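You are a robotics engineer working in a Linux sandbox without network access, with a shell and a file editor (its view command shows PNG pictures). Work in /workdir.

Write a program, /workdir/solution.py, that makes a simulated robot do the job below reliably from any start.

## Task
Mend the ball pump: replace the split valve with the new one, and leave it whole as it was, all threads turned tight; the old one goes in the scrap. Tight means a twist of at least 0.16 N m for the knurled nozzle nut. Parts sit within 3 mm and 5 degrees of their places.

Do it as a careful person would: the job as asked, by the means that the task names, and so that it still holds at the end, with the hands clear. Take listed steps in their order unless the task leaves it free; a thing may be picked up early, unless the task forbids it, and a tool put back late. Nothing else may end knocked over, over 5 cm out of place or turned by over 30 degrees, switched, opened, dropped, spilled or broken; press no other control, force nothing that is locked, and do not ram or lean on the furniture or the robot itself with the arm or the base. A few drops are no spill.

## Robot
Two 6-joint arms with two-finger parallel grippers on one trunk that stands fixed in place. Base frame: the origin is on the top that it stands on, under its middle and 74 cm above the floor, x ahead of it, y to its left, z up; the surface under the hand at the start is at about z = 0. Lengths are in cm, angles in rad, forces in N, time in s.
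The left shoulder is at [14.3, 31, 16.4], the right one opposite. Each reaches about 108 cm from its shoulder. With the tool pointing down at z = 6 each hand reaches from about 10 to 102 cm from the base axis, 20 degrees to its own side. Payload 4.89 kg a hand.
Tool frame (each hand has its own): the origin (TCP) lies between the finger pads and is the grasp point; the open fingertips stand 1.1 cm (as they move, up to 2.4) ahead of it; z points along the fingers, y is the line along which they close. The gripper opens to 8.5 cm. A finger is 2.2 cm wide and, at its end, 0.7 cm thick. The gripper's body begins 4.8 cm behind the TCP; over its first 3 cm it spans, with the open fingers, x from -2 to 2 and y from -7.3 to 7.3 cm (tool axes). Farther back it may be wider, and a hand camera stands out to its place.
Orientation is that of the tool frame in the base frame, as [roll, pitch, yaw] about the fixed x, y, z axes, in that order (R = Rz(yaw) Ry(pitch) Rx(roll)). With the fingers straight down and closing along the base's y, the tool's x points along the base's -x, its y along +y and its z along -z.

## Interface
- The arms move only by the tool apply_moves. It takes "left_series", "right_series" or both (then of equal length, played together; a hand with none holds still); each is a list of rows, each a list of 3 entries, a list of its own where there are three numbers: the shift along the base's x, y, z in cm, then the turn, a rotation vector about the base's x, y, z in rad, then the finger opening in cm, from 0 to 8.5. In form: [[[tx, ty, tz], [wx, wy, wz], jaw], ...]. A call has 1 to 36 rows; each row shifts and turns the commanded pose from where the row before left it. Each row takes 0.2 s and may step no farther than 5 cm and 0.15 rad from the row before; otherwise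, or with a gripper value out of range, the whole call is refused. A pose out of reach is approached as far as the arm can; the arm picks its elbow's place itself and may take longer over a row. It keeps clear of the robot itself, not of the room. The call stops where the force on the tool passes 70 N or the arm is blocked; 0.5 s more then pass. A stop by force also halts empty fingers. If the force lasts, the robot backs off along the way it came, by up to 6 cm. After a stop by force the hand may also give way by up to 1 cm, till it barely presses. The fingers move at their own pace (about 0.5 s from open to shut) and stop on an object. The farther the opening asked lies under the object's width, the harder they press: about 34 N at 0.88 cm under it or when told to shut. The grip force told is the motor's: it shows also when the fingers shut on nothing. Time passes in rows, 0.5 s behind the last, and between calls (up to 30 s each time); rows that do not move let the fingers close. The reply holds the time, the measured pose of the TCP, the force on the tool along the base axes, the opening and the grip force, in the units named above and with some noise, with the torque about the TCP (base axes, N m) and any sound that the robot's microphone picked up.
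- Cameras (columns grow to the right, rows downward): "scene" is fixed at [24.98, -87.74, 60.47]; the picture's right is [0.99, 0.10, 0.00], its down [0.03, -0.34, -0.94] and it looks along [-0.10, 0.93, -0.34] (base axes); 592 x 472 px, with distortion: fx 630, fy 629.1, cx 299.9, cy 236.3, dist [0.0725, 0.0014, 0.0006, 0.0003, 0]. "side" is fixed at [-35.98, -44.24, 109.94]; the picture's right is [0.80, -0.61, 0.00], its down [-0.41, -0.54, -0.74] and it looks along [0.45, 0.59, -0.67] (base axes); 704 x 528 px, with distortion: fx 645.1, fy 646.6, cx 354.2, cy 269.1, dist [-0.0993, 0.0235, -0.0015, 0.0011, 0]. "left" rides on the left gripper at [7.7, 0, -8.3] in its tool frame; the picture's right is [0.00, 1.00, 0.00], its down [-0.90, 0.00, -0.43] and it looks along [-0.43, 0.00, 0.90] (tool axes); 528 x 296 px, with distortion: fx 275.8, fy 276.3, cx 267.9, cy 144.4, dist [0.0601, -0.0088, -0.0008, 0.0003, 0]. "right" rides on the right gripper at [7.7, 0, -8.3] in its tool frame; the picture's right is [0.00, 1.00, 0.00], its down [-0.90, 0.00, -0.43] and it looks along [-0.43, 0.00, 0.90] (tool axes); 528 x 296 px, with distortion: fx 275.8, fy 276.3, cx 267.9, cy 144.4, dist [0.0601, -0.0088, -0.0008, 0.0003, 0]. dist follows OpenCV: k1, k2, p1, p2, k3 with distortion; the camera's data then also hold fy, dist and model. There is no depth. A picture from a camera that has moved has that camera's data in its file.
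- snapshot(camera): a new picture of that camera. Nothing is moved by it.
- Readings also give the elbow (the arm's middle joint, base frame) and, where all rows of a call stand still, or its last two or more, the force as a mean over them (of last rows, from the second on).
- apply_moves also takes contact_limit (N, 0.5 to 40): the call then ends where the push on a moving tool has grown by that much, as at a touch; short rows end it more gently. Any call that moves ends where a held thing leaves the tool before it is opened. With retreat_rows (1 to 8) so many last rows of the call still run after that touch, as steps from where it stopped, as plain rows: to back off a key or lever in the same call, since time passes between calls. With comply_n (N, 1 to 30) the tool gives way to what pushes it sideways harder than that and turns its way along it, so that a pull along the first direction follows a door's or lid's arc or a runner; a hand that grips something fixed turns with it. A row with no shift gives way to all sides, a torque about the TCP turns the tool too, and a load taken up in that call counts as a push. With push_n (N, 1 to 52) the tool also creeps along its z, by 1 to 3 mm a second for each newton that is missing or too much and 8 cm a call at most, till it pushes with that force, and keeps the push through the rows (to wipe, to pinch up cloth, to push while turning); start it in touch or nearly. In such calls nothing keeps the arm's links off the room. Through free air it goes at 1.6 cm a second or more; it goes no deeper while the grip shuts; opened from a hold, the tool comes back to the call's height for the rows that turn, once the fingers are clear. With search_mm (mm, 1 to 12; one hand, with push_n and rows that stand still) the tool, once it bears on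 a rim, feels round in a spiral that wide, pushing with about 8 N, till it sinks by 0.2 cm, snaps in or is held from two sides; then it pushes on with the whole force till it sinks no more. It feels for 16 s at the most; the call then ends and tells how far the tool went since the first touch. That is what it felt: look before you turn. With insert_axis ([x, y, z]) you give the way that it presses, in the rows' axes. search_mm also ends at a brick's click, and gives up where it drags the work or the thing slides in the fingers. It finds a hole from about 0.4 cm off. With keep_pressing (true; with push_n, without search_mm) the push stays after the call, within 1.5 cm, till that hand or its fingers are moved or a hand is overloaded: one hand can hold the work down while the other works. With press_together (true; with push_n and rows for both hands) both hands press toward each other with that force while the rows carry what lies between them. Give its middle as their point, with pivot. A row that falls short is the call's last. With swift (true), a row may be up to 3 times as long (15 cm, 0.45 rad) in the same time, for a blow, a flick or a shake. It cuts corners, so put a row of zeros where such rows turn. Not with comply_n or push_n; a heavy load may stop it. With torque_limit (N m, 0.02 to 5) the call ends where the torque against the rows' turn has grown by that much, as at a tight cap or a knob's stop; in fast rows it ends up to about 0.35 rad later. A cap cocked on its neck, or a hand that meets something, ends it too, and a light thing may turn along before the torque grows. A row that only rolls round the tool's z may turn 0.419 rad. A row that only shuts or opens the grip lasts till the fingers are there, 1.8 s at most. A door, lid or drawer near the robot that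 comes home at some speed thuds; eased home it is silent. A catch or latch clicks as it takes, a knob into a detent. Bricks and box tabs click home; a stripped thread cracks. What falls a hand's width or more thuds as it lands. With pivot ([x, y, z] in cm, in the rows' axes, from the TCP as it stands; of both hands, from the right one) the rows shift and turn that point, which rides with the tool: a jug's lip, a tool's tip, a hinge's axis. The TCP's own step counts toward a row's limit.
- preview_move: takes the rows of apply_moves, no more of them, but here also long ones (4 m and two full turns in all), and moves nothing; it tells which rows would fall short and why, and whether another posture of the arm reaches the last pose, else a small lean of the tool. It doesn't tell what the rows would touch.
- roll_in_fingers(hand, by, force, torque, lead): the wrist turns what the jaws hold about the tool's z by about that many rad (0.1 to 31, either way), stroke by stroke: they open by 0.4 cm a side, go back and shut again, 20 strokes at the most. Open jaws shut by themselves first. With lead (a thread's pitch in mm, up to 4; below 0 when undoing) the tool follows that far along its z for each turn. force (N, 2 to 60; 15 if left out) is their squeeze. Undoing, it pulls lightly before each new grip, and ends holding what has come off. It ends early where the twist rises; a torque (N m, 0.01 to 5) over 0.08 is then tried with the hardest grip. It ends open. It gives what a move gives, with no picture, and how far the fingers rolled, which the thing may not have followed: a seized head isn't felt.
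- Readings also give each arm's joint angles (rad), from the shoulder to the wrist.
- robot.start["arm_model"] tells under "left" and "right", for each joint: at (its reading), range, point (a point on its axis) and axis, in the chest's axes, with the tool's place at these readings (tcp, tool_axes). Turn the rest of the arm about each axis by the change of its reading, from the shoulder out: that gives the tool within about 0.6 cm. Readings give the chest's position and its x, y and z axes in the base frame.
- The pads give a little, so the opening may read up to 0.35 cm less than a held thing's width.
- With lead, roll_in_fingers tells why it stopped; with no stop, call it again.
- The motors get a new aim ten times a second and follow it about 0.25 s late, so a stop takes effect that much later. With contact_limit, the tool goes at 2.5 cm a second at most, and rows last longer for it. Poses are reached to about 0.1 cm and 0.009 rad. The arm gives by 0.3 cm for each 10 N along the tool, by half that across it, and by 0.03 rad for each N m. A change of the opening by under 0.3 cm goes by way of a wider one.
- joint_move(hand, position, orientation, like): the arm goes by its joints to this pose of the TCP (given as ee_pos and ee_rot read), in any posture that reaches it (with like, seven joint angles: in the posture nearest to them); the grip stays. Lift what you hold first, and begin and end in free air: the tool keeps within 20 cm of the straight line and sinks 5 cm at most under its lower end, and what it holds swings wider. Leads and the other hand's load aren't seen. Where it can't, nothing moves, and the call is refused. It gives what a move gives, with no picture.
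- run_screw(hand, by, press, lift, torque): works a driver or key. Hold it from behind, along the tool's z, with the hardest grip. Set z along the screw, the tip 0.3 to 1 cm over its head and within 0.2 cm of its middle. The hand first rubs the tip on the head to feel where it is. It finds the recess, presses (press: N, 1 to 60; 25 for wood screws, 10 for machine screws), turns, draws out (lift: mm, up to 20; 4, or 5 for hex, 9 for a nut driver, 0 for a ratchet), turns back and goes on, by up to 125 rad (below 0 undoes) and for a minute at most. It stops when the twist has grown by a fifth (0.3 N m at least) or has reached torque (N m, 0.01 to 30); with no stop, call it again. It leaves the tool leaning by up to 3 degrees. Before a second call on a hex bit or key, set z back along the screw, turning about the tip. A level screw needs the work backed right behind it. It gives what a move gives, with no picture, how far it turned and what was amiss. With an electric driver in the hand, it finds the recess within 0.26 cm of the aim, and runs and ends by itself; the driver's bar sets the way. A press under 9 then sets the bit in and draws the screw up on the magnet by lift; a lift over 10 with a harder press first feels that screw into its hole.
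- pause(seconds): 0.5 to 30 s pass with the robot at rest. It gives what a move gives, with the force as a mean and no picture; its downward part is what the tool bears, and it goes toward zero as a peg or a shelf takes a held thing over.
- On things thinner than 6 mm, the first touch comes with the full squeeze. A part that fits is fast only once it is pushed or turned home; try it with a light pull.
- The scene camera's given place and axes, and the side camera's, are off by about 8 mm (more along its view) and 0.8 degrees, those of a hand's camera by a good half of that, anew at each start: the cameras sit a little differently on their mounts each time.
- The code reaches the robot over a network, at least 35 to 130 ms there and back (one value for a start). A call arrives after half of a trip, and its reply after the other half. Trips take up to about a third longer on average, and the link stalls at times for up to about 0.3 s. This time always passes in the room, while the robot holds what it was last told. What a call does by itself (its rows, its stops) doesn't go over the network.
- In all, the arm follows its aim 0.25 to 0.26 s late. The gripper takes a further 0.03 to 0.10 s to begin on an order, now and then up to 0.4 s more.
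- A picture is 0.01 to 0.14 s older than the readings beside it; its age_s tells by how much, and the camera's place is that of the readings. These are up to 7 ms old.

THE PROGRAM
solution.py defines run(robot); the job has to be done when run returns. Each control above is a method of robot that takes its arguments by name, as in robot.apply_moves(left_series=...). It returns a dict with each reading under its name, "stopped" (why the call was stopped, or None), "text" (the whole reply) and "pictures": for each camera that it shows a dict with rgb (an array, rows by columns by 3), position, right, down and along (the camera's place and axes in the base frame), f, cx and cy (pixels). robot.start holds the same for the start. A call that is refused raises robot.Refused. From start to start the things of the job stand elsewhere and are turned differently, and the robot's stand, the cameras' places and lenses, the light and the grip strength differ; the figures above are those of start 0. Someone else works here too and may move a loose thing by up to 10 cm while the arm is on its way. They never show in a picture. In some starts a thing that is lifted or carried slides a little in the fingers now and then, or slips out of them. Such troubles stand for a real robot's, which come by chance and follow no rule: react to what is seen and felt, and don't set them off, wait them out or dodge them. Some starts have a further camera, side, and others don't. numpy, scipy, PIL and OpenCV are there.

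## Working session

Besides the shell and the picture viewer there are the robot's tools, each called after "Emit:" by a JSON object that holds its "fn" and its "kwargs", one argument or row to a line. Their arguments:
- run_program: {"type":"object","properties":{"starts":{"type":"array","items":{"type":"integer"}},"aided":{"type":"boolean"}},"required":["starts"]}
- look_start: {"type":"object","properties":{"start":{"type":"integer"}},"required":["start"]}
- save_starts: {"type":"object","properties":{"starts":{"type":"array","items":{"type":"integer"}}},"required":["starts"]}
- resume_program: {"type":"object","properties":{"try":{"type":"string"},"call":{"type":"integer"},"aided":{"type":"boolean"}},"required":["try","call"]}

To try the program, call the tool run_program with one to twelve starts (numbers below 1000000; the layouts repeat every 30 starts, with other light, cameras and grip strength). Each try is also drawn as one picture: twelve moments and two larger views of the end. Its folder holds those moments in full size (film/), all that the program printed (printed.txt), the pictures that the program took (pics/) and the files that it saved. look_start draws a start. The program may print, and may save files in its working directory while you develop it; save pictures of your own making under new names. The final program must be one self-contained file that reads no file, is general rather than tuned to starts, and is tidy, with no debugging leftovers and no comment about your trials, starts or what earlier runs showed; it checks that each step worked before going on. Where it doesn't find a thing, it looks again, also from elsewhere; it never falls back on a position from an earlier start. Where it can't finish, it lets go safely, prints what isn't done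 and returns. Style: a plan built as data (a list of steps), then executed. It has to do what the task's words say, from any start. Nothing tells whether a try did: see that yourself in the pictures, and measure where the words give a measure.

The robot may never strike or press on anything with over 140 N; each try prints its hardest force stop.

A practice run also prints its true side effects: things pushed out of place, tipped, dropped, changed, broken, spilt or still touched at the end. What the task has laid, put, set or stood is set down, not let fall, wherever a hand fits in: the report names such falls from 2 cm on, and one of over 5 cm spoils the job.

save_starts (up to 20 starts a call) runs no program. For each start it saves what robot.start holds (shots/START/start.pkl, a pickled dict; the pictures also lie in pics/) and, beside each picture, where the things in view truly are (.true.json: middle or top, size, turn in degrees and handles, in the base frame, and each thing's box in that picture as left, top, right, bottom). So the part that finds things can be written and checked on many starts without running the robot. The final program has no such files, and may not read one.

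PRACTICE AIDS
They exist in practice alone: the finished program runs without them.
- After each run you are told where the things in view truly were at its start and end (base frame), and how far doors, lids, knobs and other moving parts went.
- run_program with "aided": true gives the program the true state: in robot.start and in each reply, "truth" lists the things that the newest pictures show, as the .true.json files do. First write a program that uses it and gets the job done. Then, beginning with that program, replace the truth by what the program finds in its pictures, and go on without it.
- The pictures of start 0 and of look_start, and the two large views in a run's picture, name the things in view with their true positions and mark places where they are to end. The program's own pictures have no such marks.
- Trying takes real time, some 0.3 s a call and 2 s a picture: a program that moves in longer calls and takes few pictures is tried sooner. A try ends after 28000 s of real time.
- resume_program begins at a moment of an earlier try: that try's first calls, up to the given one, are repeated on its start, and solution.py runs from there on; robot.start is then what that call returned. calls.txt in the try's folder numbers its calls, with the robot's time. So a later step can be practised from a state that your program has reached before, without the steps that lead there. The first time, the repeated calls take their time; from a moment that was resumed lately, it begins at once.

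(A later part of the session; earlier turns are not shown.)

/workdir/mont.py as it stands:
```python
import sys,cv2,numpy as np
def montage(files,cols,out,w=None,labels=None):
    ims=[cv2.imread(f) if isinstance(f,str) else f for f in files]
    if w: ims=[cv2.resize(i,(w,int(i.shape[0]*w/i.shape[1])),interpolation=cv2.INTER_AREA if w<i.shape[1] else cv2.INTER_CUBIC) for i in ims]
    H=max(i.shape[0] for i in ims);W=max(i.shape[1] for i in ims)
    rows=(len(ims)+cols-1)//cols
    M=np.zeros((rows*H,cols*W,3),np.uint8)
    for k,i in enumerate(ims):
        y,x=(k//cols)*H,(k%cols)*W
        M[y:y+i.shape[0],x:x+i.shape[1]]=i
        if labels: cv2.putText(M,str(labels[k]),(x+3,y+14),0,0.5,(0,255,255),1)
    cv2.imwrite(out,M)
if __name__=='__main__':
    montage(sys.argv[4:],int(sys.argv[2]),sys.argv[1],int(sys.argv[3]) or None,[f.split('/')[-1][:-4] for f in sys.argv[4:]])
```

View /workdir/v/a.png

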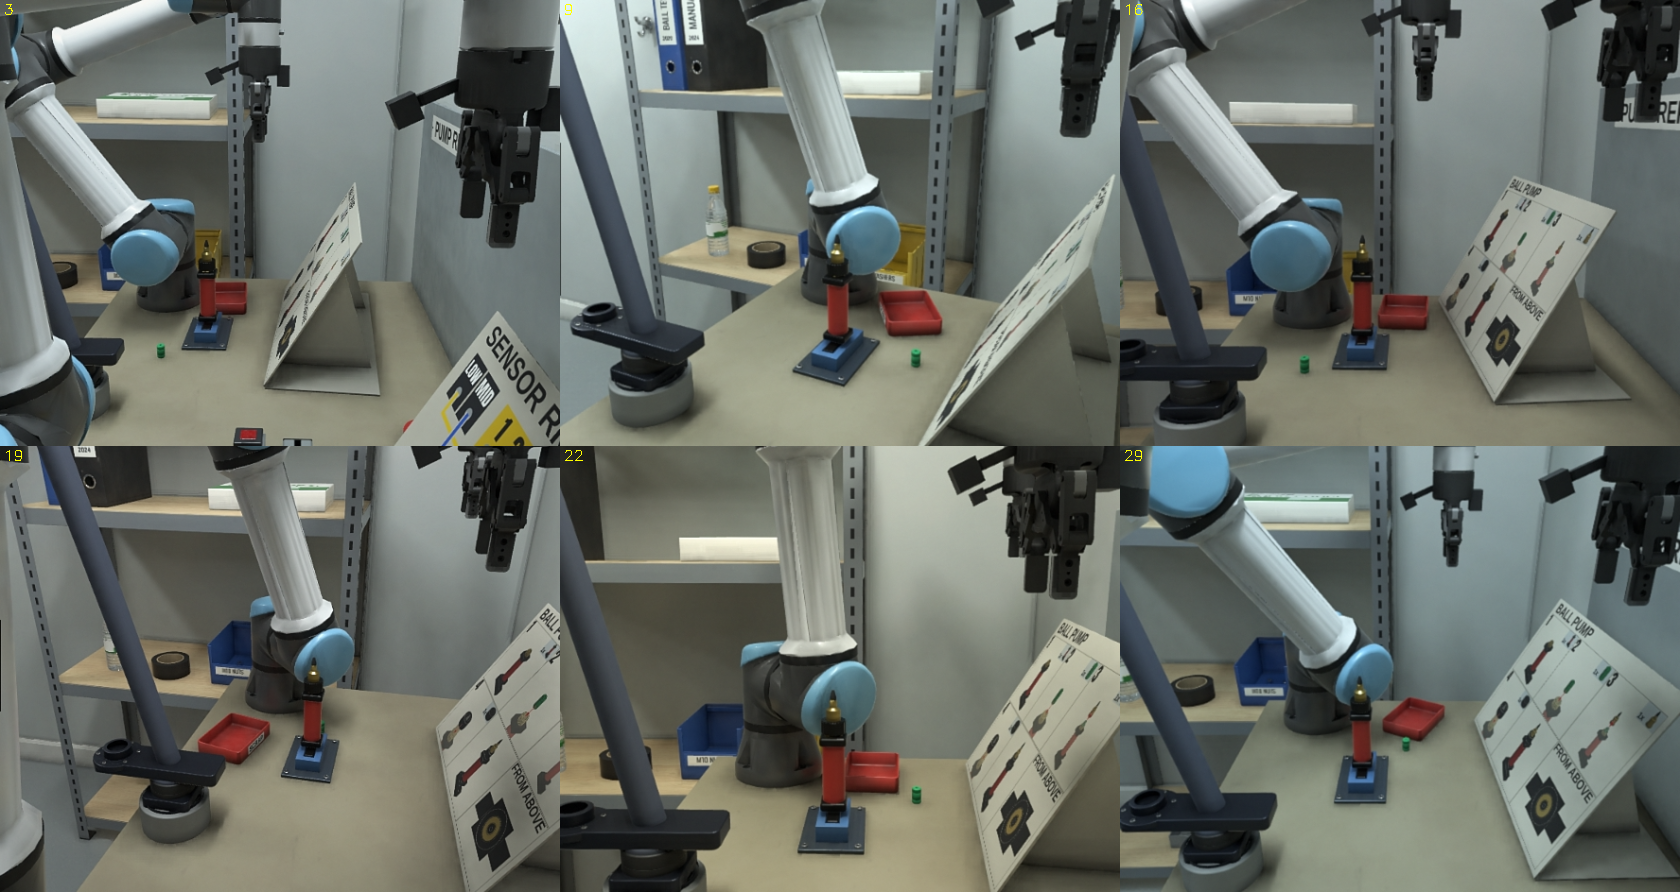

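View /workdir/v/b.png

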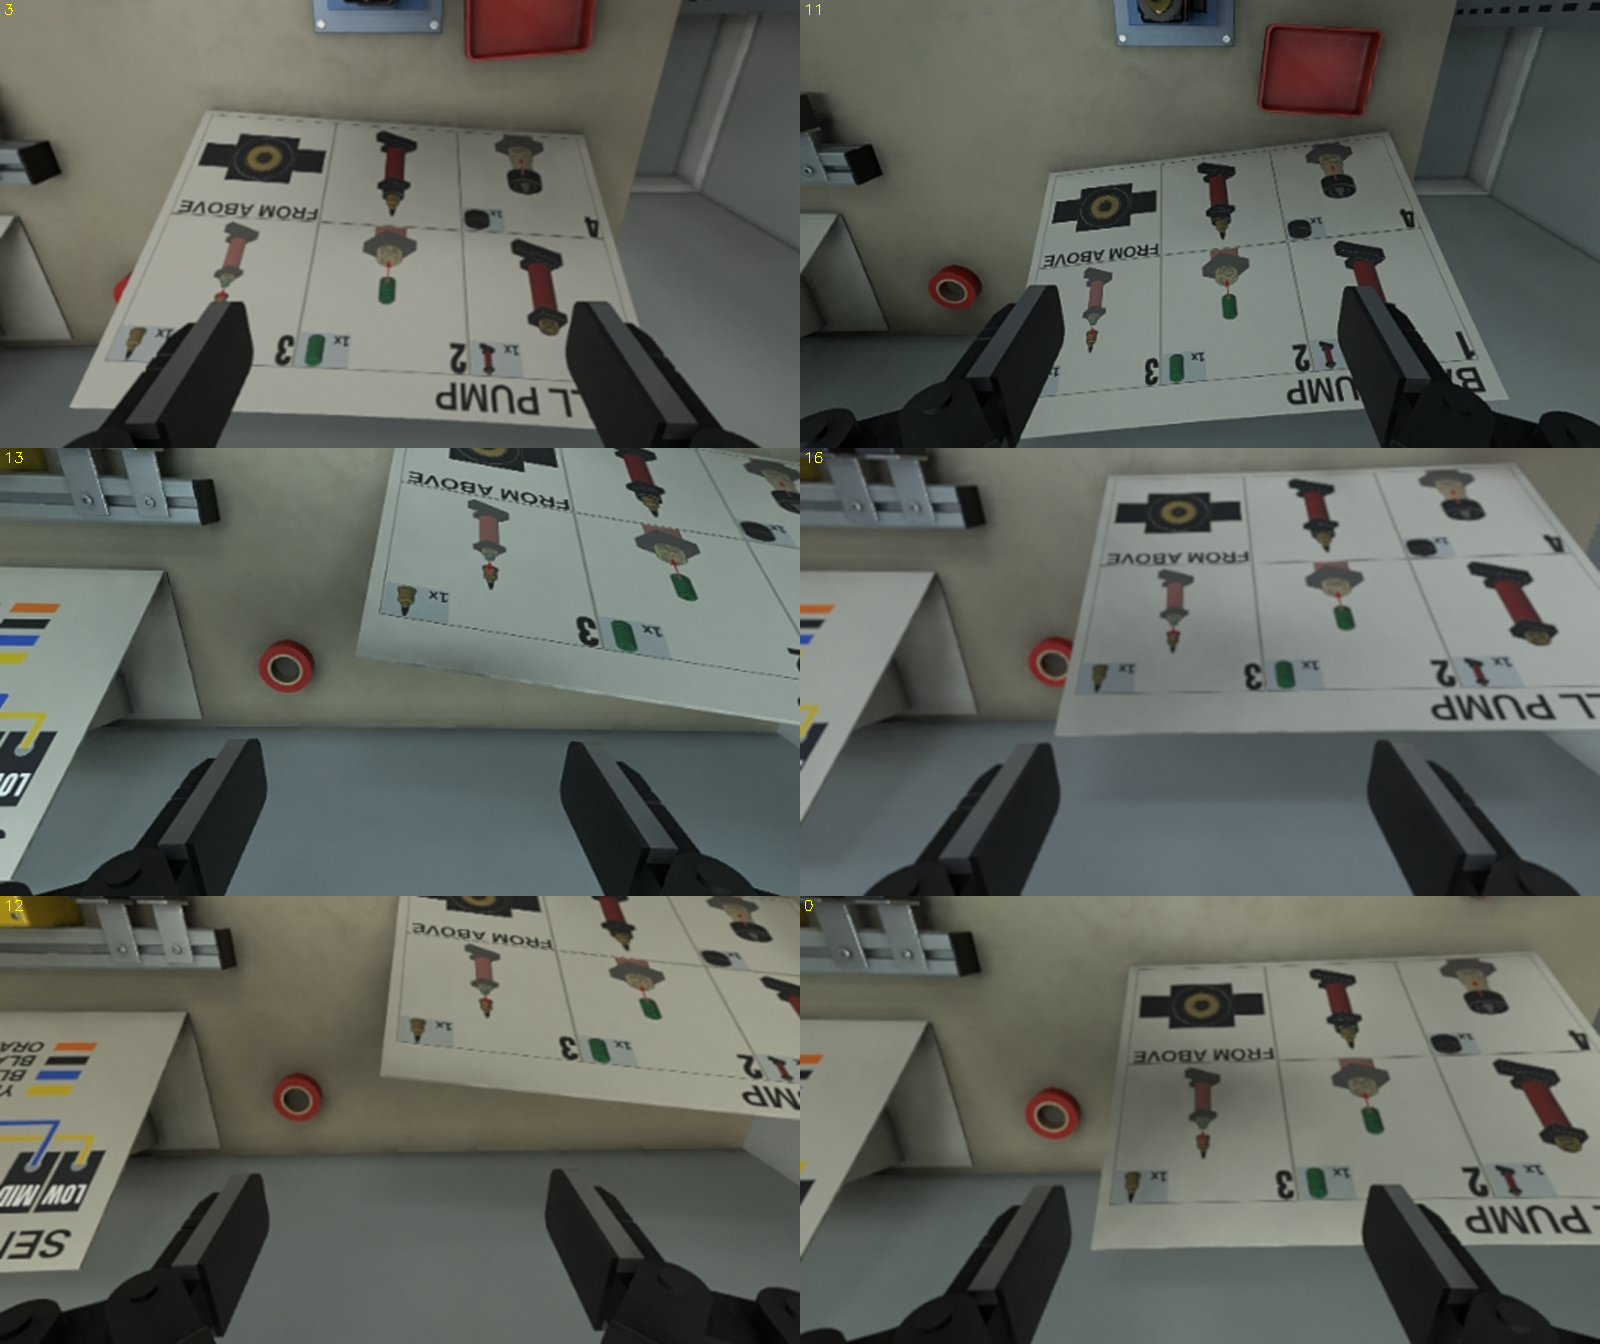

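```bash
cd /workdir; cat > lib0.py <<'E'
import numpy as np, pickle, time
from scipy.spatial.transform import Rotation as Rot
np.set_printoptions(precision=3, suppress=True, linewidth=200)
def down(yaw=0.0):
    return Rot.from_euler('z', yaw).as_matrix() @ np.diag([-1.0, 1, -1])
class Rig:
    def __init__(s, robot):
        s.robot = robot; s.r = robot.start; s.log=[]
        s.jaw = {h: min(8.5, s.r[h + '_width']) for h in ('left', 'right')}
    def pos(s, h='right'): return np.array(s.r[h + '_ee_pos'], float)
    def R(s, h='right'): return Rot.from_euler('xyz', s.r[h + '_ee_rot']).as_matrix()
    def rows(s, p, R, h='right', jaw=None, step=4.0, turn=0.14):
        d = np.array(p, float) - s.pos(h)
        w = Rot.from_matrix(R @ s.R(h).T).as_rotvec() if R is not None else np.zeros(3)
        n = max(1, int(np.ceil(max(np.linalg.norm(d) / step, np.linalg.norm(w) / turn))))
        if jaw is not None: s.jaw[h] = jaw
        return [[list(d / n), list(w / n), s.jaw[h]] for _ in range(n)]
    def play(s, rows, h='right', **k):
        for i in range(0, len(rows), 36):
            s.r = s.robot.apply_moves(**{h + '_series': rows[i:i + 36]}, **k)
            if s.r['stopped']: break
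        return s.r
    def go(s, p, R=None, h='right', jaw=None, step=4.0, turn=0.14, **k):
        s.play(s.rows(p, R, h, jaw, step, turn), h, **k)
        s.show(h, 'go %s' % np.round(p, 2))
    def show(s, h='right', tag=''):
        r = s.r
        print(tag, '| t', r['clock'], 'p', r[h + '_ee_pos'], 'rot', r[h + '_ee_rot'], 'F', r[h + '_force'], 'T', r[h + '_ft_torque'], 'w', r[h + '_width'], 'g', r[h + '_grasp_force'], 'q', r[h + '_joint angles'], 'stop', r['stopped'], 'pics', list(r.get('pictures') or []))
    def extra(s):
        import re
        return [l for l in s.r['text'].split('\n') if not re.match(r'(clock|left_|right_|chest)', l)]
    def snap(s, cam='right'):
        r = s.robot.snapshot(camera=cam)
        s.log.append({k: v for k, v in r.items()})
        return r
    def save(s, name='log.pkl'):
        pickle.dump(s.log, open(name, 'wb'))
E
cat > e1.py <<'E'
def run(robot):
    g = Rig(robot)
    print(robot.start.get('truth'))
    print([m for m in dir(robot) if not m.startswith('_')])
    g.go([45,54.5,50], h='left'); print(g.r['text']); print(g.r.keys())
    # left arm: preview swinging about its base
    for ang in (-1.0,-2.0,-3.0, 1.0, 2.0):
        p = g.pos('left'); c=np.array([6,42,0.]); rows=[]
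        n=20
        for i in range(n):
            q = c + Rot.from_euler('z', ang/n).apply(p-c); rows.append([list(q-p),[0,0,ang/n],8.5]); p=q
        r = robot.preview_move(left_series=rows)
        print(ang, r if not isinstance(r,dict) else {k:v for k,v in r.items() if k!='pictures'})
    g.go([25,8,39], down(0))
    g.go([15,14,39], down(0))
    r=g.snap(); print(r.keys(), r['text'])
    g.go([12,14,30], down(0))
    g.snap(); g.snap('scene'); g.snap('side')
    g.go([25,14,34], down(0))
    g.go([25,14,30], Rot.from_euler('y',-0.4).as_matrix()@down(0))
    g.snap(); 
    g.save()
E
cat lib0.py e1.py > solution.py
```

```text
(no output)
```

Emit:
{"fn": "run_program", "kwargs": {
  "starts": [0],
  "aided": true
}}

```text
start 0: the program ran to its end; ended at 7 s after 16 calls; force stops 0; side effects: none; picture: runs/003_start0/film.png
truly, at the start (base frame, cm): valve middle [3.9, 17.6, 1.2], turned 80.0 degrees; pump nozzle middle [17.0, 20.0, 17.3], turned -90.0 degrees; knurled nozzle nut middle [17.0, 20.0, 14.8], turned -90.0 degrees; scrap top [24.1, 37.3, 0.4], turned -75.0 degrees; leaflet middle [44.9, 20.0, 13.3], turned -89.0 degrees; pump body middle [17.0, 20.0, 7.9], turned -90.0 degrees
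truly, at the end (base frame, cm): valve middle [3.9, 17.6, 1.2], turned 80.0 degrees; pump nozzle middle [17.0, 20.0, 17.3], turned -90.0 degrees; knurled nozzle nut middle [17.0, 20.0, 14.8], turned -90.0 degrees; scrap top [24.1, 37.3, 0.4], turned -75.0 degrees; pump body middle [17.0, 20.0, 7.9], turned -90.0 degrees; leaflet middle [44.9, 20.0, 13.3], turned -89.0 degrees; scrap tray middle [24.1, 37.3, 1.4], turned -75.0 degrees
: [0.0, 2.4]}, {'name': 'pump nozzle', 'centre': [17.0, 20.0, 17.3], 'size': [2.3, 2.3, 4.9], 'yaw': -90.0, 'tilt': 0, 'foot_top_z': [14.8, 19.7]}, {'name': 'knurled nozzle nut', 'centre': [17.0, 20.0, 14.8], 'size': [3.2, 3.2, 1.8], 'yaw': -90.0, 'tilt': 0, 'foot_top_z': [13.9, 15.7]}, {'name': 'scrap', 'top': [24.1, 37.3, 0.4], 'size': [11.2, 8.2], 'yaw': -75.0}, {'name': 'leaflet', 'centre': [44.9, 20.0, 13.3], 'size': [42.0, 19.3, 26.5], 'yaw': -89.0, 'tilt': 0, 'foot_top_z': [0.0, 26.5]}, {'name': 'pump body', 'centre': [17.0, 20.0, 7.9], 'size': [7.0, 3.6, 13.8], 'yaw': -90.0, 'tilt': 0, 'foot_top_z': [1.0, 14.8]}]}
2.0 {'stopped': None, 'text': 'every row is in reach', 'every row is in reach': '', 'truth': [{'name': 'valve', 'centre': [3.9, 17.6, 1.2], 'size': [1.4, 1.4, 2.4], 'yaw': 80.0, 'tilt': 0, 'foot_top_z': [0.0, 2.4]}, {'name': 'pump nozzle', 'centre': [17.0, 20.0, 17.3], 'size': [2.3, 2.3, 4.9], 'yaw': -90.0, 'tilt': 0, 'foot_top_z': [14.8, 19.7]}, {'name': 'knurled nozzle nut', 'centre': [17.0, 20.0, 14.8], 'size': [3.2, 3.2, 1.8], 'yaw': -90.0, 'tilt': 0, 'foot_top_z': [13.9, 15.7]}, {'name': 'scrap', 'top': [24.1, 37.3, 0.4], 'size': [11.2, 8.2], 'yaw': -75.0}, {'name': 'leaflet', 'centre': [44.9, 20.0, 13.3], 'size': [42.0, 19.3, 26.5], 'yaw': -89.0, 'tilt': 0, 'foot_top_z': [0.0, 26.5]}, {'name': 'pump body', 'centre':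 [17.0, 20.0, 7.9], 'size': [7.0, 3.6, 13.8], 'yaw': -90.0, 'tilt': 0, 'foot_top_z': [1.0, 14.8]}]}
go [25  8 39] | t 2.8 p [25.03, 8.04, 39.04] rot [-3.141, 0.004, -3.141] F [0.7, -0.2, -0.1] T [-0.01, 0.03, 0.01] w 8.49 g 0.1 q [0.956, 0.066, 0.0, 1.391, 1.459, 1.574, 0.956] stop None pics []
go [15 14 39] | t 4.0 p [15.57, 13.63, 38.96] rot [-3.14, 0.004, -3.141] F [0.5, -0.5, -0.2] T [0.0, 0.01, 0.0] w 8.49 g 0.2 q [1.162, 0.141, 0.0, 1.309, 1.449, 1.574, 1.162] stop None pics []
dict_keys(['stopped', 'text', 'taken', 'truth', 'pictures']) taken
go [12 14 30] | t 4.8 p [15.41, 13.63, 38.62] rot [-3.141, 0.0, 3.141] F [-0.1, -0.2, 0.5] T [0.04, -0.01, 0.0] w 8.49 g 0.2 q [1.164, 0.138, 0.0, 1.323, 1.461, 1.571, 1.164] stop None pics []
go [25 14 34] | t 6.1 p [24.98, 14.09, 34.03] rot [-3.141, -0.007, -3.141] F [-0.6, 0.5, -0.6] T [-0.01, -0.01, 0.02] w 8.49 g 0.0 q [1.014, 0.202, 0.0, 1.361, 1.56, 1.566, 1.012] stop None pics []
go [25 14 30] | t 7.3 p [25.0, 14.0, 30.72] rot [-3.14, 0.335, -3.141] F [0.5, -0.3, 1.0] T [0.0, -0.01, -0.02] w 8.49 g 0.0 q [1.14, 0.162, 0.0, 1.567, 1.873, 1.874, 1.117] stop None pics []
```

```bash
cd /workdir; ls -R runs/003_start0 | head -50; cut -c1-420 runs/003_start0/printed.txt | head -40; cat runs/003_start0/calls.txt | cut -c1-200
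```

```text
runs/003_start0:
calls.txt
film
film.png
log.pkl
pics
printed.txt
solution.py

runs/003_start0/film:
00_0s.png
01_0s.png
02_0s.png
03_5s.png
04_5s.png
05_5s.png
06_5s.png
07_5s.png
08_5s.png
09_7s.png
10_7s.png
11_7s.png

runs/003_start0/pics:
000_left.json
000_left.png
000_right.json
000_right.png
000_scene.json
000_scene.png
000_side.json
000_side.png
009_right.json
009_right.png
011_right.json
011_right.png
012_scene.json
012_scene.png
013_side.json
013_side.png
016_right.json
016_right.png
[{'name': 'valve', 'centre': [3.9, 17.6, 1.2], 'size': [1.4, 1.4, 2.4], 'yaw': 80.0, 'tilt': 0, 'foot_top_z': [0.0, 2.4]}, {'name': 'pump nozzle', 'centre': [17.0, 20.0, 17.3], 'size': [2.3, 2.3, 4.9], 'yaw': -90.0, 'tilt': 0, 'foot_top_z': [14.8, 19.7]}, {'name': 'knurled nozzle nut', 'centre': [17.0, 20.0, 14.8], 'size': [3.2, 3.2, 1.8], 'yaw': -90.0, 'tilt': 0, 'foot_top_z': [13.9, 15.7]}, {'name': 'scrap', 'top':
['Refused', 'start']
go [45.  54.5 50. ] | t 1.2 p [44.99, 54.57, 50.06] rot [3.14, 0.002, -3.141] F [0.5, 0.0, -0.1] T [-0.01, 0.01, -0.01] w 8.49 g 0.1 q [-0.644, -0.169, 0.0, 1.321, 1.154, 1.571, -0.644] stop None pics []
clock: 1.2
left_ee_pos: [44.99, 54.57, 50.06]
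left_ee_rot: [3.14, 0.002, -3.141]
left_force: [0.5, 0.0, -0.1]
left_ft_torque: [-0.01, 0.01, -0.01]
left_width: 8.49
left_grasp_force: 0.1
left_joint angles: [-0.644, -0.169, 0.0, 1.321, 1.154, 1.571, -0.644]
left_elbow: [0.58, 37.0, 58.31]
right_ee_pos: [38.21, 7.1, 39.4]
right_ee_rot: [3.141, 0.0, -3.141]
right_force: [-0.2, -1.1, -0.2]
right_ft_torque: [0.03, -0.05, 0.01]
right_width: 8.49
right_grasp_force: 0.0
right_joint angles: [0.761, 0.197, 0.0, 1.232, 1.429, 1.571, 0.761]
right_elbow: [11.56, -35.63, 58.03]
left joints allow a turn about the tool's z of: [2.269, -3.665]
chest position: [0.0, -0.0, 16.39]
chest axes: [[1.0, 0.0, 0.0], [0.0, 1.0, 0.0], [0.0, 0.0, 1.0]]
dict_keys(['stopped', 'text', 'clock', 'left_ee_pos', 'left_ee_rot', 'left_force', 'left_ft_torque', 'left_width', 'left_grasp_force', 'left_joint angles', 'left_elbow', 'right_ee_pos', 'right_ee_rot', 'right_force', 'right_ft_torque', 'right_width', 'right_grasp_force', 'right_joint angles', 'right_elbow', "left joints allow a turn about the tool's z of", 'chest position', 'chest axes', 'truth', 'pictures'])
-1.0 {'stopped': None, 'text': 'left hand would fall short: row 20 (row 20: the arm would meet the other arm; short by 0.6 cm and 0.017 rad; no clear posture reaches the last pose from here; it does with the tool turned by [-0.14, 0.227, 0.0] rad about the base axes)', 'left hand would fall short': 'row 20 (row 20: the arm would meet the other arm; short by 0.6 cm and 0.017 rad; no clear posture reaches the last pose
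-2.0 {'stopped': None, 'text': 'left hand would fall short: row 10, 11, 12, 13, 14, 15, 16, 17, 18, 19, 20 (row 10: the arm would meet the other arm; short by 0.6 cm and 0.017 rad; another posture of the arm reaches the last pose)', 'left hand would fall short': 'row 10, 11, 12, 13, 14, 15, 16, 17, 18, 19, 20 (row 10: the arm would meet the other arm; short by 0.6 cm and 0.017 rad; another posture of the arm reaches 
-3.0 {'stopped': None, 'text': 'left hand would fall short: row 7, 8, 9, 10, 11, 12, 13, 14, 15, 16, 17, 18, 19, 20 (row 7: the arm would meet the other arm; short by 2.6 cm and 0.07 rad; another posture of the arm reaches the last pose)', 'left hand would fall short': 'row 7, 8, 9, 10, 11, 12, 13, 14, 15, 16, 17, 18, 19, 20 (row 7: the arm would meet the other arm; short by 2.6 cm and 0.07 rad; another posture of th
1.0 {'stopped': None, 'text': 'every row is in reach', 'every row is in reach': '', 'truth': [{'name': 'valve', 'centre': [3.9, 17.6, 1.2], 'size': [1.4, 1.4, 2.4], 'yaw': 80.0, 'tilt': 0, 'foot_top_z': [0.0, 2.4]}, {'name': 'pump nozzle', 'centre': [17.0, 20.0, 17.3], 'size': [2.3, 2.3, 4.9], 'yaw': -90.0, 'tilt': 0, 'foot_top_z': [14.8, 19.7]}, {'name': 'knurled nozzle nut', 'centre': [17.0, 20.0, 14.8], 'size': [3
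2.0 {'stopped': None, 'text': 'every row is in reach', 'every row is in reach': '', 'truth': [{'name': 'valve', 'centre': [3.9, 17.6, 1.2], 'size': [1.4, 1.4, 2.4], 'yaw': 80.0, 'tilt': 0, 'foot_top_z': [0.0, 2.4]}, {'name': 'pump nozzle', 'centre': [17.0, 20.0, 17.3], 'size': [2.3, 2.3, 4.9], 'yaw': -90.0, 'tilt': 0, 'foot_top_z': [14.8, 19.7]}, {'name': 'knurled nozzle nut', 'centre': [17.0, 20.0, 14.8], 'size': [3
go [25  8 39] | t 2.8 p [25.03, 8.04, 39.04] rot [-3.141, 0.004, -3.141] F [0.7, -0.2, -0.1] T [-0.01, 0.03, 0.01] w 8.49 g 0.1 q [0.956, 0.066, 0.0, 1.391, 1.459, 1.574, 0.956] stop None pics []
go [15 14 39] | t 4.0 p [15.57, 13.63, 38.96] rot [-3.14, 0.004, -3.141] F [0.5, -0.5, -0.2] T [0.0, 0.01, 0.0] w 8.49 g 0.2 q [1.162, 0.141, 0.0, 1.309, 1.449, 1.574, 1.162] stop None pics []
dict_keys(['stopped', 'text', 'taken', 'truth', 'pictures']) taken
go [12 14 30] | t 4.8 p [15.41, 13.63, 38.62] rot [-3.141, 0.0, 3.141] F [-0.1, -0.2, 0.5] T [0.04, -0.01, 0.0] w 8.49 g 0.2 q [1.164, 0.138, 0.0, 1.323, 1.461, 1.571, 1.164] stop None pics []
go [25 14 34] | t 6.1 p [24.98, 14.09, 34.03] rot [-3.141, -0.007, -3.141] F [-0.6, 0.5, -0.6] T [-0.01, -0.01, 0.02] w 8.49 g 0.0 q [1.014, 0.202, 0.0, 1.361, 1.56, 1.566, 1.012] stop None pics []
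go [25 14 30] | t 7.3 p [25.0, 14.0, 30.72] rot [-3.14, 0.335, -3.141] F [0.5, -0.3, 1.0] T [0.0, -0.01, -0.02] w 8.49 g 0.0 q [1.14, 0.162, 0.0, 1.567, 1.873, 1.874, 1.117] stop None pics []
1 1.2 s apply_moves
2 1.2 s preview_move
3 1.3 s preview_move
4 1.3 s preview_move
5 1.4 s preview_move
6 1.4 s preview_move
7 2.8 s apply_moves
8 4.0 s apply_moves
9 4.0 s snapshot
10 4.8 s apply_moves
11 4.8 s snapshot
12 4.9 s snapshot
13 4.9 s snapshot
14 6.1 s apply_moves
15 7.3 s apply_moves
16 7.3 s snapshot
```

View /workdir/runs/003_start0/film.png

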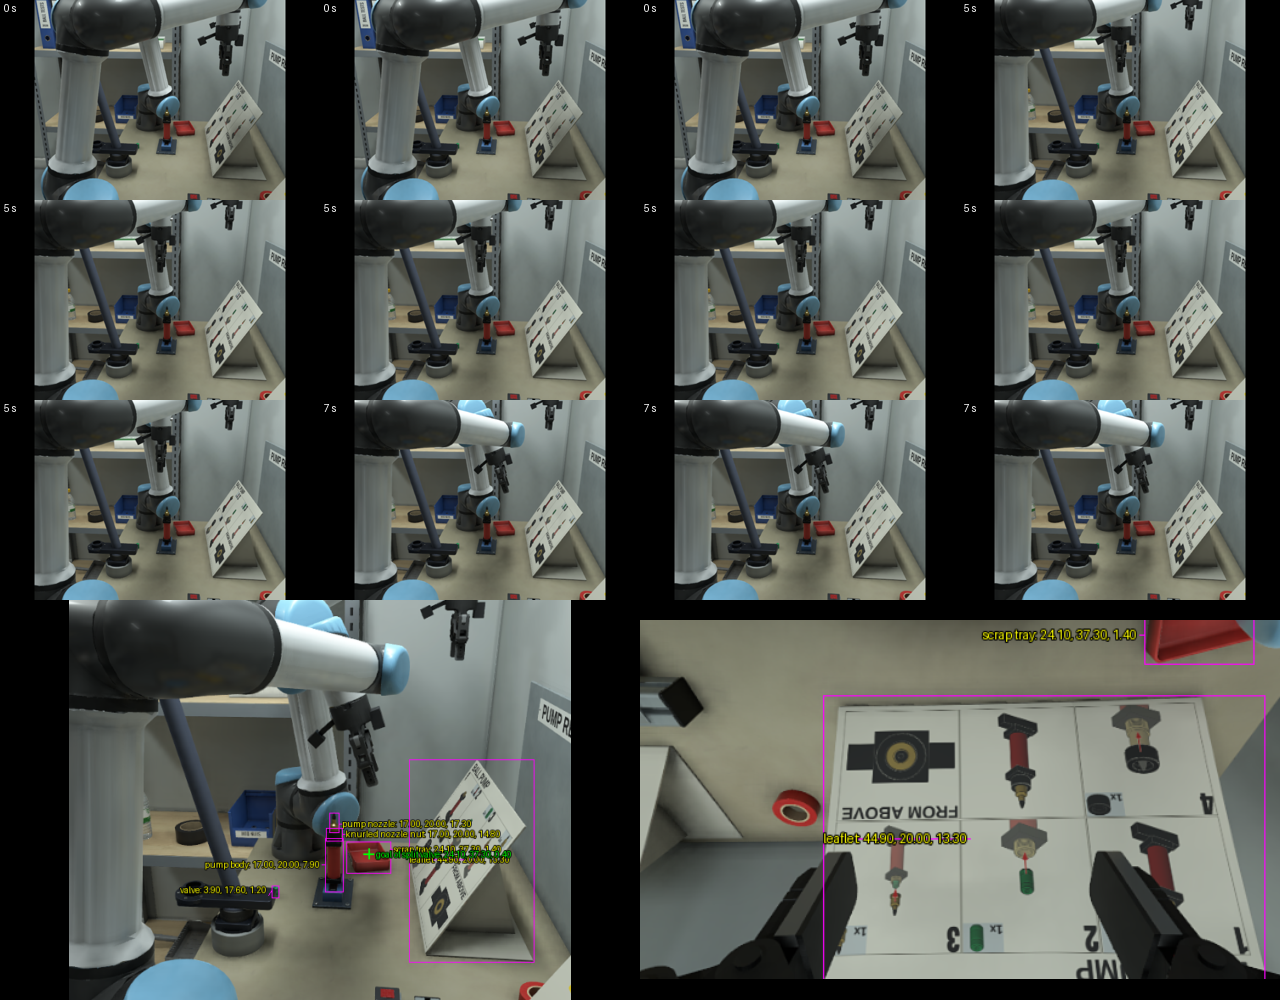

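```bash
cd /workdir; python3 -c "
from mont import *
ids=[12,17,25,23,10,13]
montage([f'shots/{i}/pics/000_scene.png' for i in ids],3,'v/a.png',None,ids)
import pickle
for i in range(30):
    s=pickle.load(open(f'shots/{i}/start.pkl','rb')); print(i,s['pictures']['side']['position'],s['pictures']['side']['rgb'].shape,s['pictures']['scene']['rgb'].shape,s['pictures']['scene']['f'],s['pictures']['right']['rgb'].shape,s['pictures']['right']['f'],s['left_joint angles'][:2],s['right_joint angles'][:2])
"
```

```text
0 [-35.98 -44.24 109.94] (528, 704, 3) (472, 592, 3) 630.0 (296, 528, 3) 275.8 [-0.644, -0.23] [0.761, 0.197]
1 [-13.95 -23.75  91.71] (528, 704, 3) (472, 592, 3) 605.5 (296, 528, 3) 275.8 [-0.508, -0.333] [0.51, 0.379]
2 [-29.83 -93.77 155.79] (528, 704, 3) (472, 592, 3) 630.0 (296, 528, 3) 275.8 [-0.637, -0.445] [0.009, -0.08]
3 [-29.55 -34.01  94.99] (528, 704, 3) (472, 592, 3) 630.0 (296, 528, 3) 275.8 [0.031, -0.639] [0.009, -0.08]
4 [ -8.87 -14.85  93.84] (528, 704, 3) (472, 592, 3) 628.4 (296, 528, 3) 275.8 [-0.644, 0.002] [0.586, 0.237]
5 [ -5.9   -8.31 111.16] (528, 704, 3) (472, 592, 3) 630.0 (296, 528, 3) 275.8 [-0.712, -0.248] [0.009, -0.073]
6 [-10.94  -0.42 112.56] (528, 704, 3) (472, 592, 3) 630.0 (296, 528, 3) 275.8 [-0.557, -0.297] [0.009, -0.073]
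7 [-68.65 -73.3  111.37] (528, 704, 3) (472, 592, 3) 538.0 (296, 528, 3) 275.8 [-0.634, -0.147] [0.503, 0.372]
8 [-11.06 -38.89 109.8 ] (528, 704, 3) (472, 592, 3) 630.0 (296, 528, 3) 275.8 [-1.62, 0.07] [0.009, -0.089]
9 [ -7.16 -19.61  82.37] (528, 704, 3) (472, 592, 3) 550.0 (296, 528, 3) 275.8 [-0.691, -0.295] [0.681, 0.351]
10 [ 50.3  -52.84  85.5 ] (528, 704, 3) (472, 592, 3) 273.2 (296, 528, 3) 275.8 [-0.639, -0.223] [0.009, -0.072]
11 [-44.77 -28.57 118.14] (528, 704, 3) (472, 592, 3) 630.0 (296, 528, 3) 275.8 [-0.384, -0.424] [0.695, 0.112]
12 [-50.27   2.89  94.59] (528, 704, 3) (472, 592, 3) 630.0 (296, 528, 3) 275.8 [-1.62, 0.07] [0.688, 0.124]
13 [  5.49 -51.21 106.11] (528, 704, 3) (472, 592, 3) 630.0 (296, 528, 3) 275.8 [-1.635, 0.072] [0.764, 0.213]
14 [-31.52 -57.39  72.65] (528, 704, 3) (472, 592, 3) 500.6 (296, 528, 3) 275.8 [-0.529, -0.312] [0.009, -0.08]
15 [-37.19 -53.19 129.96] (528, 704, 3) (472, 592, 3) 630.0 (296, 528, 3) 275.8 [-0.745, -0.244] [0.009, -0.082]
16 [-21.61 -35.16  73.69] (528, 704, 3) (472, 592, 3) 590.2 (296, 528, 3) 275.8 [0.007, -0.642] [0.572, 0.216]
17 [-28.49 -35.28 114.54] (528, 704, 3) (472, 592, 3) 625.5 (296, 528, 3) 275.8 [-0.703, -0.422] [0.737, 0.161]
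18 [ 36.7  -47.37 101.88] (528, 704, 3) (472, 592, 3) 223.1 (296, 528, 3) 275.8 [-0.555, 0.005] [0.009, -0.086]
19 [ -8.38 -22.26  95.13] (528, 704, 3) (472, 592, 3) 538.8 (296, 528, 3) 275.8 [-0.696, -0.326] [0.714, 0.145]
20 [-48.65 -43.52 108.4 ] (528, 704, 3) (472, 592, 3) 547.8 (296, 528, 3) 275.8 [-1.62, 0.068] [0.572, 0.218]
21 [ 14.3  -29.78  86.41] (528, 704, 3) (472, 592, 3) 630.0 (296, 528, 3) 275.8 [-1.625, 0.061] [0.609, 0.262]
22 [-37.54 -40.26 102.7 ] (528, 704, 3) (472, 592, 3) 627.4 (296, 528, 3) 275.8 [-0.681, -0.098] [0.691, 0.103]
23 [-30.97 -28.12 101.65] (528, 704, 3) (472, 592, 3) 630.0 (296, 528, 3) 275.8 [-1.63, 0.054] [0.009, -0.089]
24 [-97.15 -59.18 131.86] (528, 704, 3) (472, 592, 3) 630.0 (296, 528, 3) 275.8 [-0.59, -0.368] [0.009, -0.079]
25 [ -8.42 -17.71  91.24] (528, 704, 3) (472, 592, 3) 630.0 (296, 528, 3) 275.8 [-0.766, -0.293] [0.742, 0.168]
26 [ 35.61 -71.82  70.31] (528, 704, 3) (472, 592, 3) 478.5 (296, 528, 3) 275.8 [-0.759, -0.391] [0.009, -0.084]
27 [-31.65 -29.29  72.49] (528, 704, 3) (472, 592, 3) 630.0 (296, 528, 3) 275.8 [-0.574, -0.281] [0.576, 0.229]
28 [ 12.16   8.37 145.99] (528, 704, 3) (472, 592, 3) 598.2 (296, 528, 3) 275.8 [-0.77, -0.246] [0.695, 0.108]
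29 [-23.63 -45.46 107.34] (528, 704, 3) (472, 592, 3) 529.0 (296, 528, 3) 275.8 [-0.651, -0.632] [0.595, 0.244]
```

View /workdir/v/a.png

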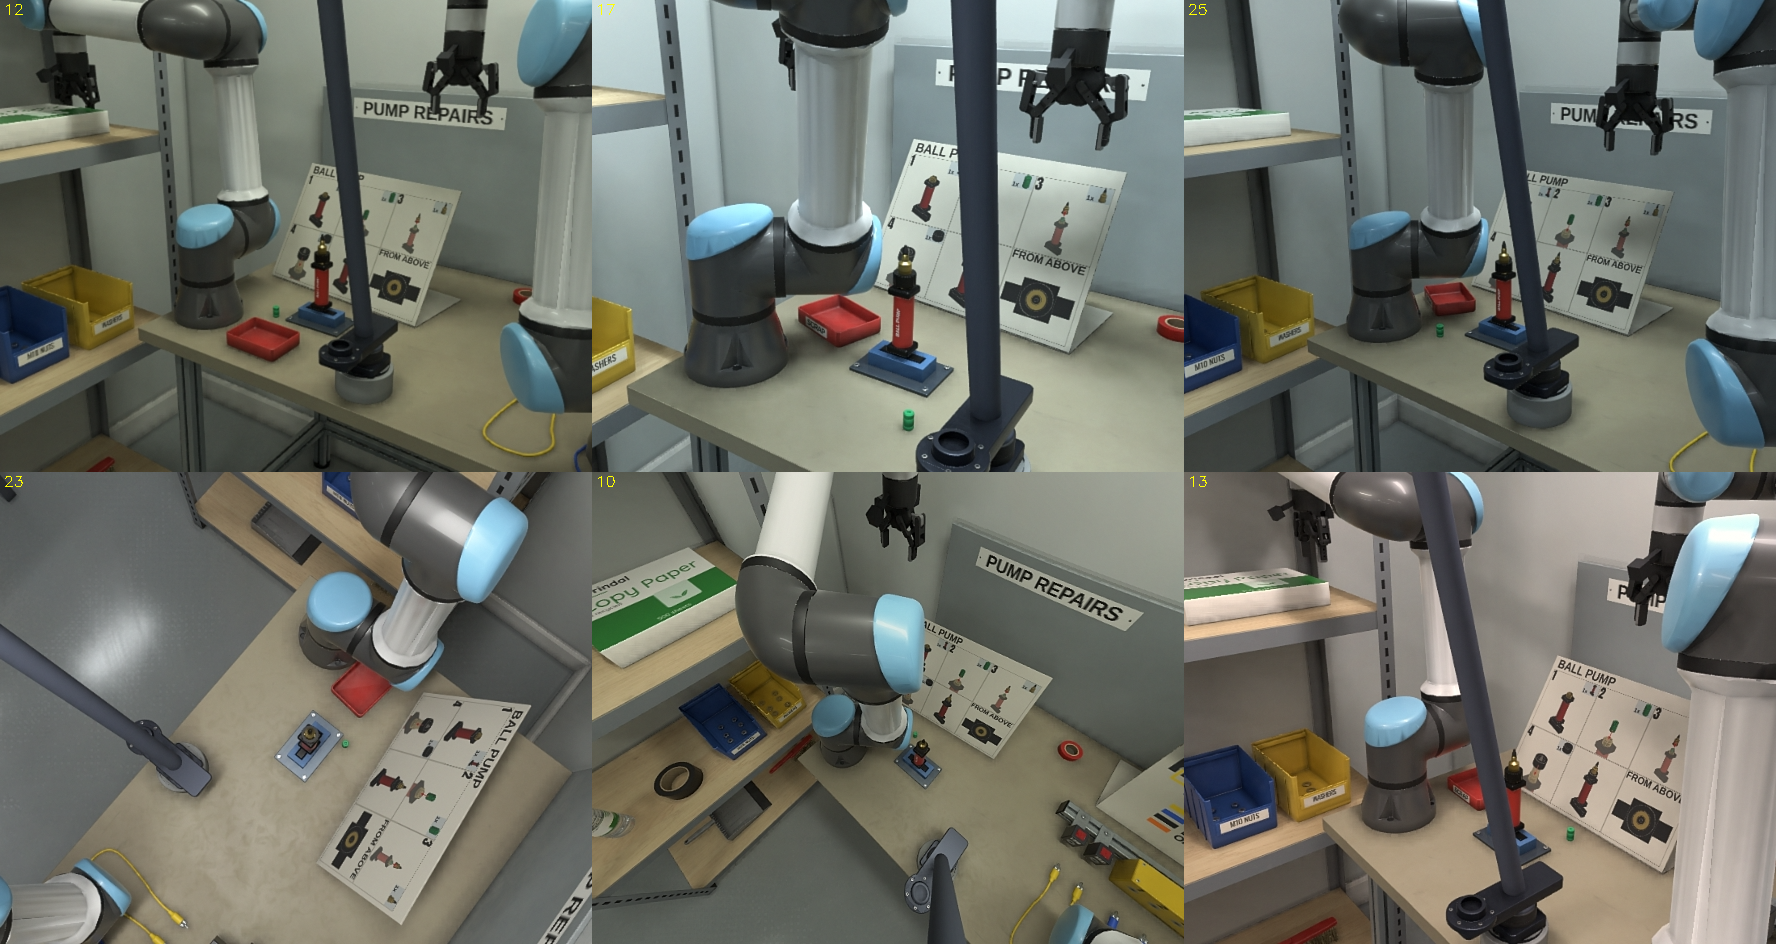

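```bash
cd /workdir; cat > geo.py <<'E'
import numpy as np, cv2, pickle
def S(i): return pickle.load(open(f'/workdir/shots/{i}/start.pkl','rb'))
def K(c): return np.array([[c['f'],0,c['cx']],[0,c.get('fy',c['f']),c['cy']],[0,0,1.]])
def ray(c,uv):
    p=cv2.undistortPoints(np.array([[uv]],float),K(c),np.array(c['dist'],float))[0,0]
    d=p[0]*np.array(c['right'])+p[1]*np.array(c['down'])+np.array(c['along']); return d/np.linalg.norm(d)
def proj(c,P):
    P=np.atleast_2d(P).astype(float); Rm=np.array([c['right'],c['down'],c['along']])
    Q=(P-np.array(c['position']))@Rm.T
    return cv2.projectPoints(Q,np.zeros(3),np.zeros(3),K(c),np.array(c['dist'],float))[0][:,0]
def tri(obs):
    A=np.zeros((3,3));b=np.zeros(3)
    for c,uv in obs:
        d=ray(c,uv);M=np.eye(3)-np.outer(d,d);A+=M;b+=M@np.array(c['position'])
    return np.linalg.solve(A,b)
def onz(c,uv,z):
    d=ray(c,uv);p=np.array(c['position']);return p+d*(z-p[2])/d[2]
def ony(c,uv,y):
    d=ray(c,uv);p=np.array(c['position']);return p+d*(y-p[1])/d[1]
E
python3 -c "
from geo import *
np.set_printoptions(precision=1,suppress=True)
sc=lambda i:S(i)['pictures']['scene']
print('post/shelf corner',tri([(sc(12),(160,133)),(sc(13),(191,135)),(sc(17),(74,98)),(sc(25),(156,135)),(sc(0),(327,117)),(sc(22),((848-560)*592/560,(562-446)*592/560))]))
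print('table corner',onz(sc(12),(140,326),0),onz(sc(17),(37,389),0),onz(sc(25),(124,346),0))
print('shelf edge',onz(sc(0),(100,120),35.7),onz(sc(0),(300,120),35.7),onz(sc(12),(10,160),35.7),onz(sc(12),(150,135),35.7))
print('plate',[onz(sc(23),p,10) for p in [(193,323),(211,306),(130,255),(150,250)]])
for y in (0,):
  print('mast',[ony(sc(0),p,0) for p in [(197,345),(180,280),(160,200)]], [ony(S(0)['pictures']['side'],p,0) for p in [(357,470),(228,190),(210,90),(205,20),(148,50)]])
  print('mast plate',[ony(sc(0),p,-2.5) for p in [(243,345),(243,362),(140,345),(230,400),(170,400)]])
from mont import *
ids=[2,24,15,28,7,18]
montage([f'shots/{i}/pics/000_side.png' for i in ids],3,'v/a.png',600,ids)
"
```

```text
post/shelf corner [16.5 66.6 36.3]
table corner [-4.8 51.6  0. ] [-7.9 50.6  0. ] [-11.3  45.7   0. ]
shelf edge [-35.2  52.6  35.7] [10.2 58.2 35.7] [-17.4  69.7  35.7] [19.2 71.  35.7]
plate [array([ 5.6, -2.3, 10. ]), array([ 6.2,  2.3, 10. ]), array([-12.6,  -0. ,  10. ]), array([-10.3,   3.1,  10. ])]
mast [array([-0.6,  0. ,  9. ]), array([-2.7,  0. , 20.4]), array([-4.9,  0. , 33.3])] [array([-1.8,  0. , 14. ]), array([-16.5,   0. ,  76.6]), array([-16.7,   0. ,  86.4]), array([-16.3,   0. ,  91.9]), array([-21. ,   0. ,  90.9])]
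mast plate [array([ 7.4, -2.5, 10.9]), array([ 7.3, -2.5,  7.8]), array([-9.1, -2.5, 10. ]), array([ 5. , -2.5,  0.7]), array([-4.9, -2.5,  0.1])]
```

View /workdir/v/a.png

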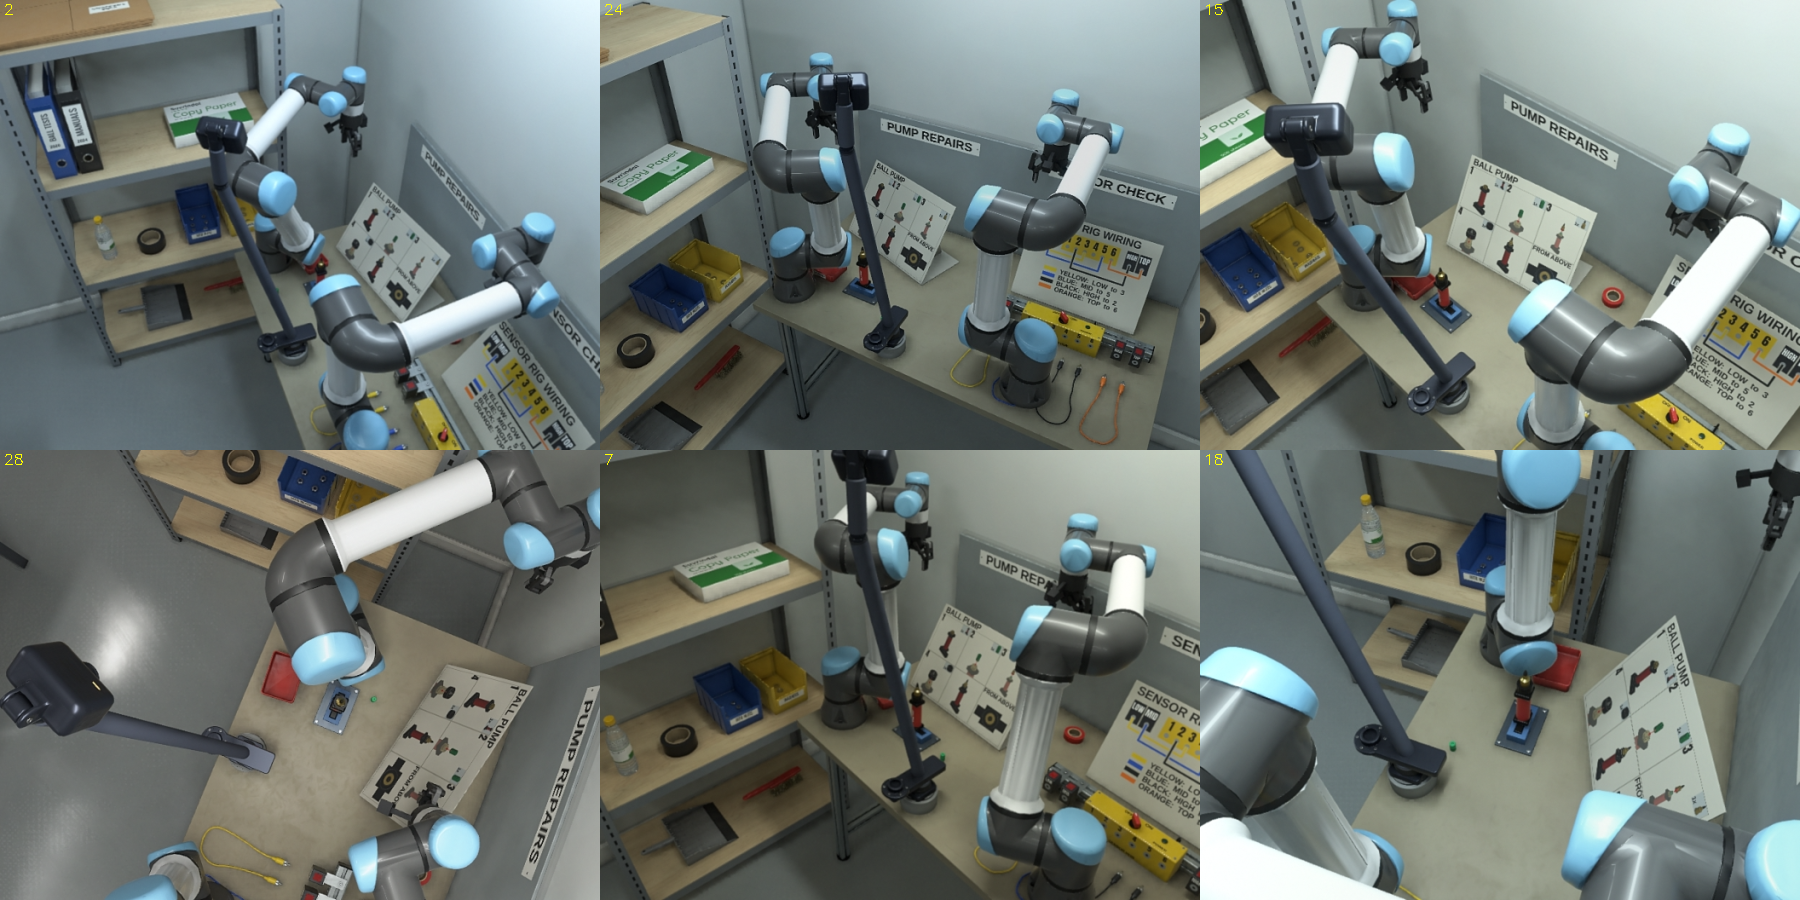

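```bash
cd /workdir; cat > t.py <<'E'
from geo import *
from mont import montage
np.set_printoptions(precision=1,suppress=True)
sd=lambda i:S(i)['pictures']['side']
k=704/600
P=lambda x,y,c,r:((x-600*c)*k,(y-450*r)*k)
print('mid board front right',tri([(sd(24),P(742,137,1,0)),(sd(7),P(822,566,1,1)),(sd(15),P(1313,110,2,0)),(S(12)['pictures']['scene'],(160,133)),(S(17)['pictures']['scene'],(74,98))]))
print('top board front right',tri([(sd(24),P(727,14,1,0)),(sd(2),P(279,3,0,0))]))
ims=[]
ids=[(0,'side'),(2,'side'),(24,'side'),(12,'scene'),(3,'side'),(13,'scene')]
for i,cn in ids:
    c=S(i)['pictures'][cn]; im=np.ascontiguousarray(c['rgb'][:,:,::-1]); dy=5 if i in(3,16) else 0
    def L(a,b,col=(0,0,255)):
        pts=proj(c,np.linspace(a,b,30)+[0,dy,0]); 
        cv2.polylines(im,[pts[(np.abs(pts)<1000).all(1)].astype(np.int32)],False,col,1)
    for z in(-14,35.7,86): L([20,68,z],[-70,68,z]); L([20,68,z],[20,103,z])
    L([20,68,-74],[20,68,86])
    L([-6,50,0],[-6,-50,0],(0,255,0));L([-6,50,0],[62,50,0],(0,255,0));L([62,50,0],[62,-50,0],(0,255,0));L([62,50,40],[62,-50,40],(0,255,0))
    ims.append(im)
montage(ims,3,'v/a.png',600,ids)
E
python3 t.py
```

```text
mid board front right [25.9 78.5 35.6]
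top board front right [18.3 64.6 88. ]
```

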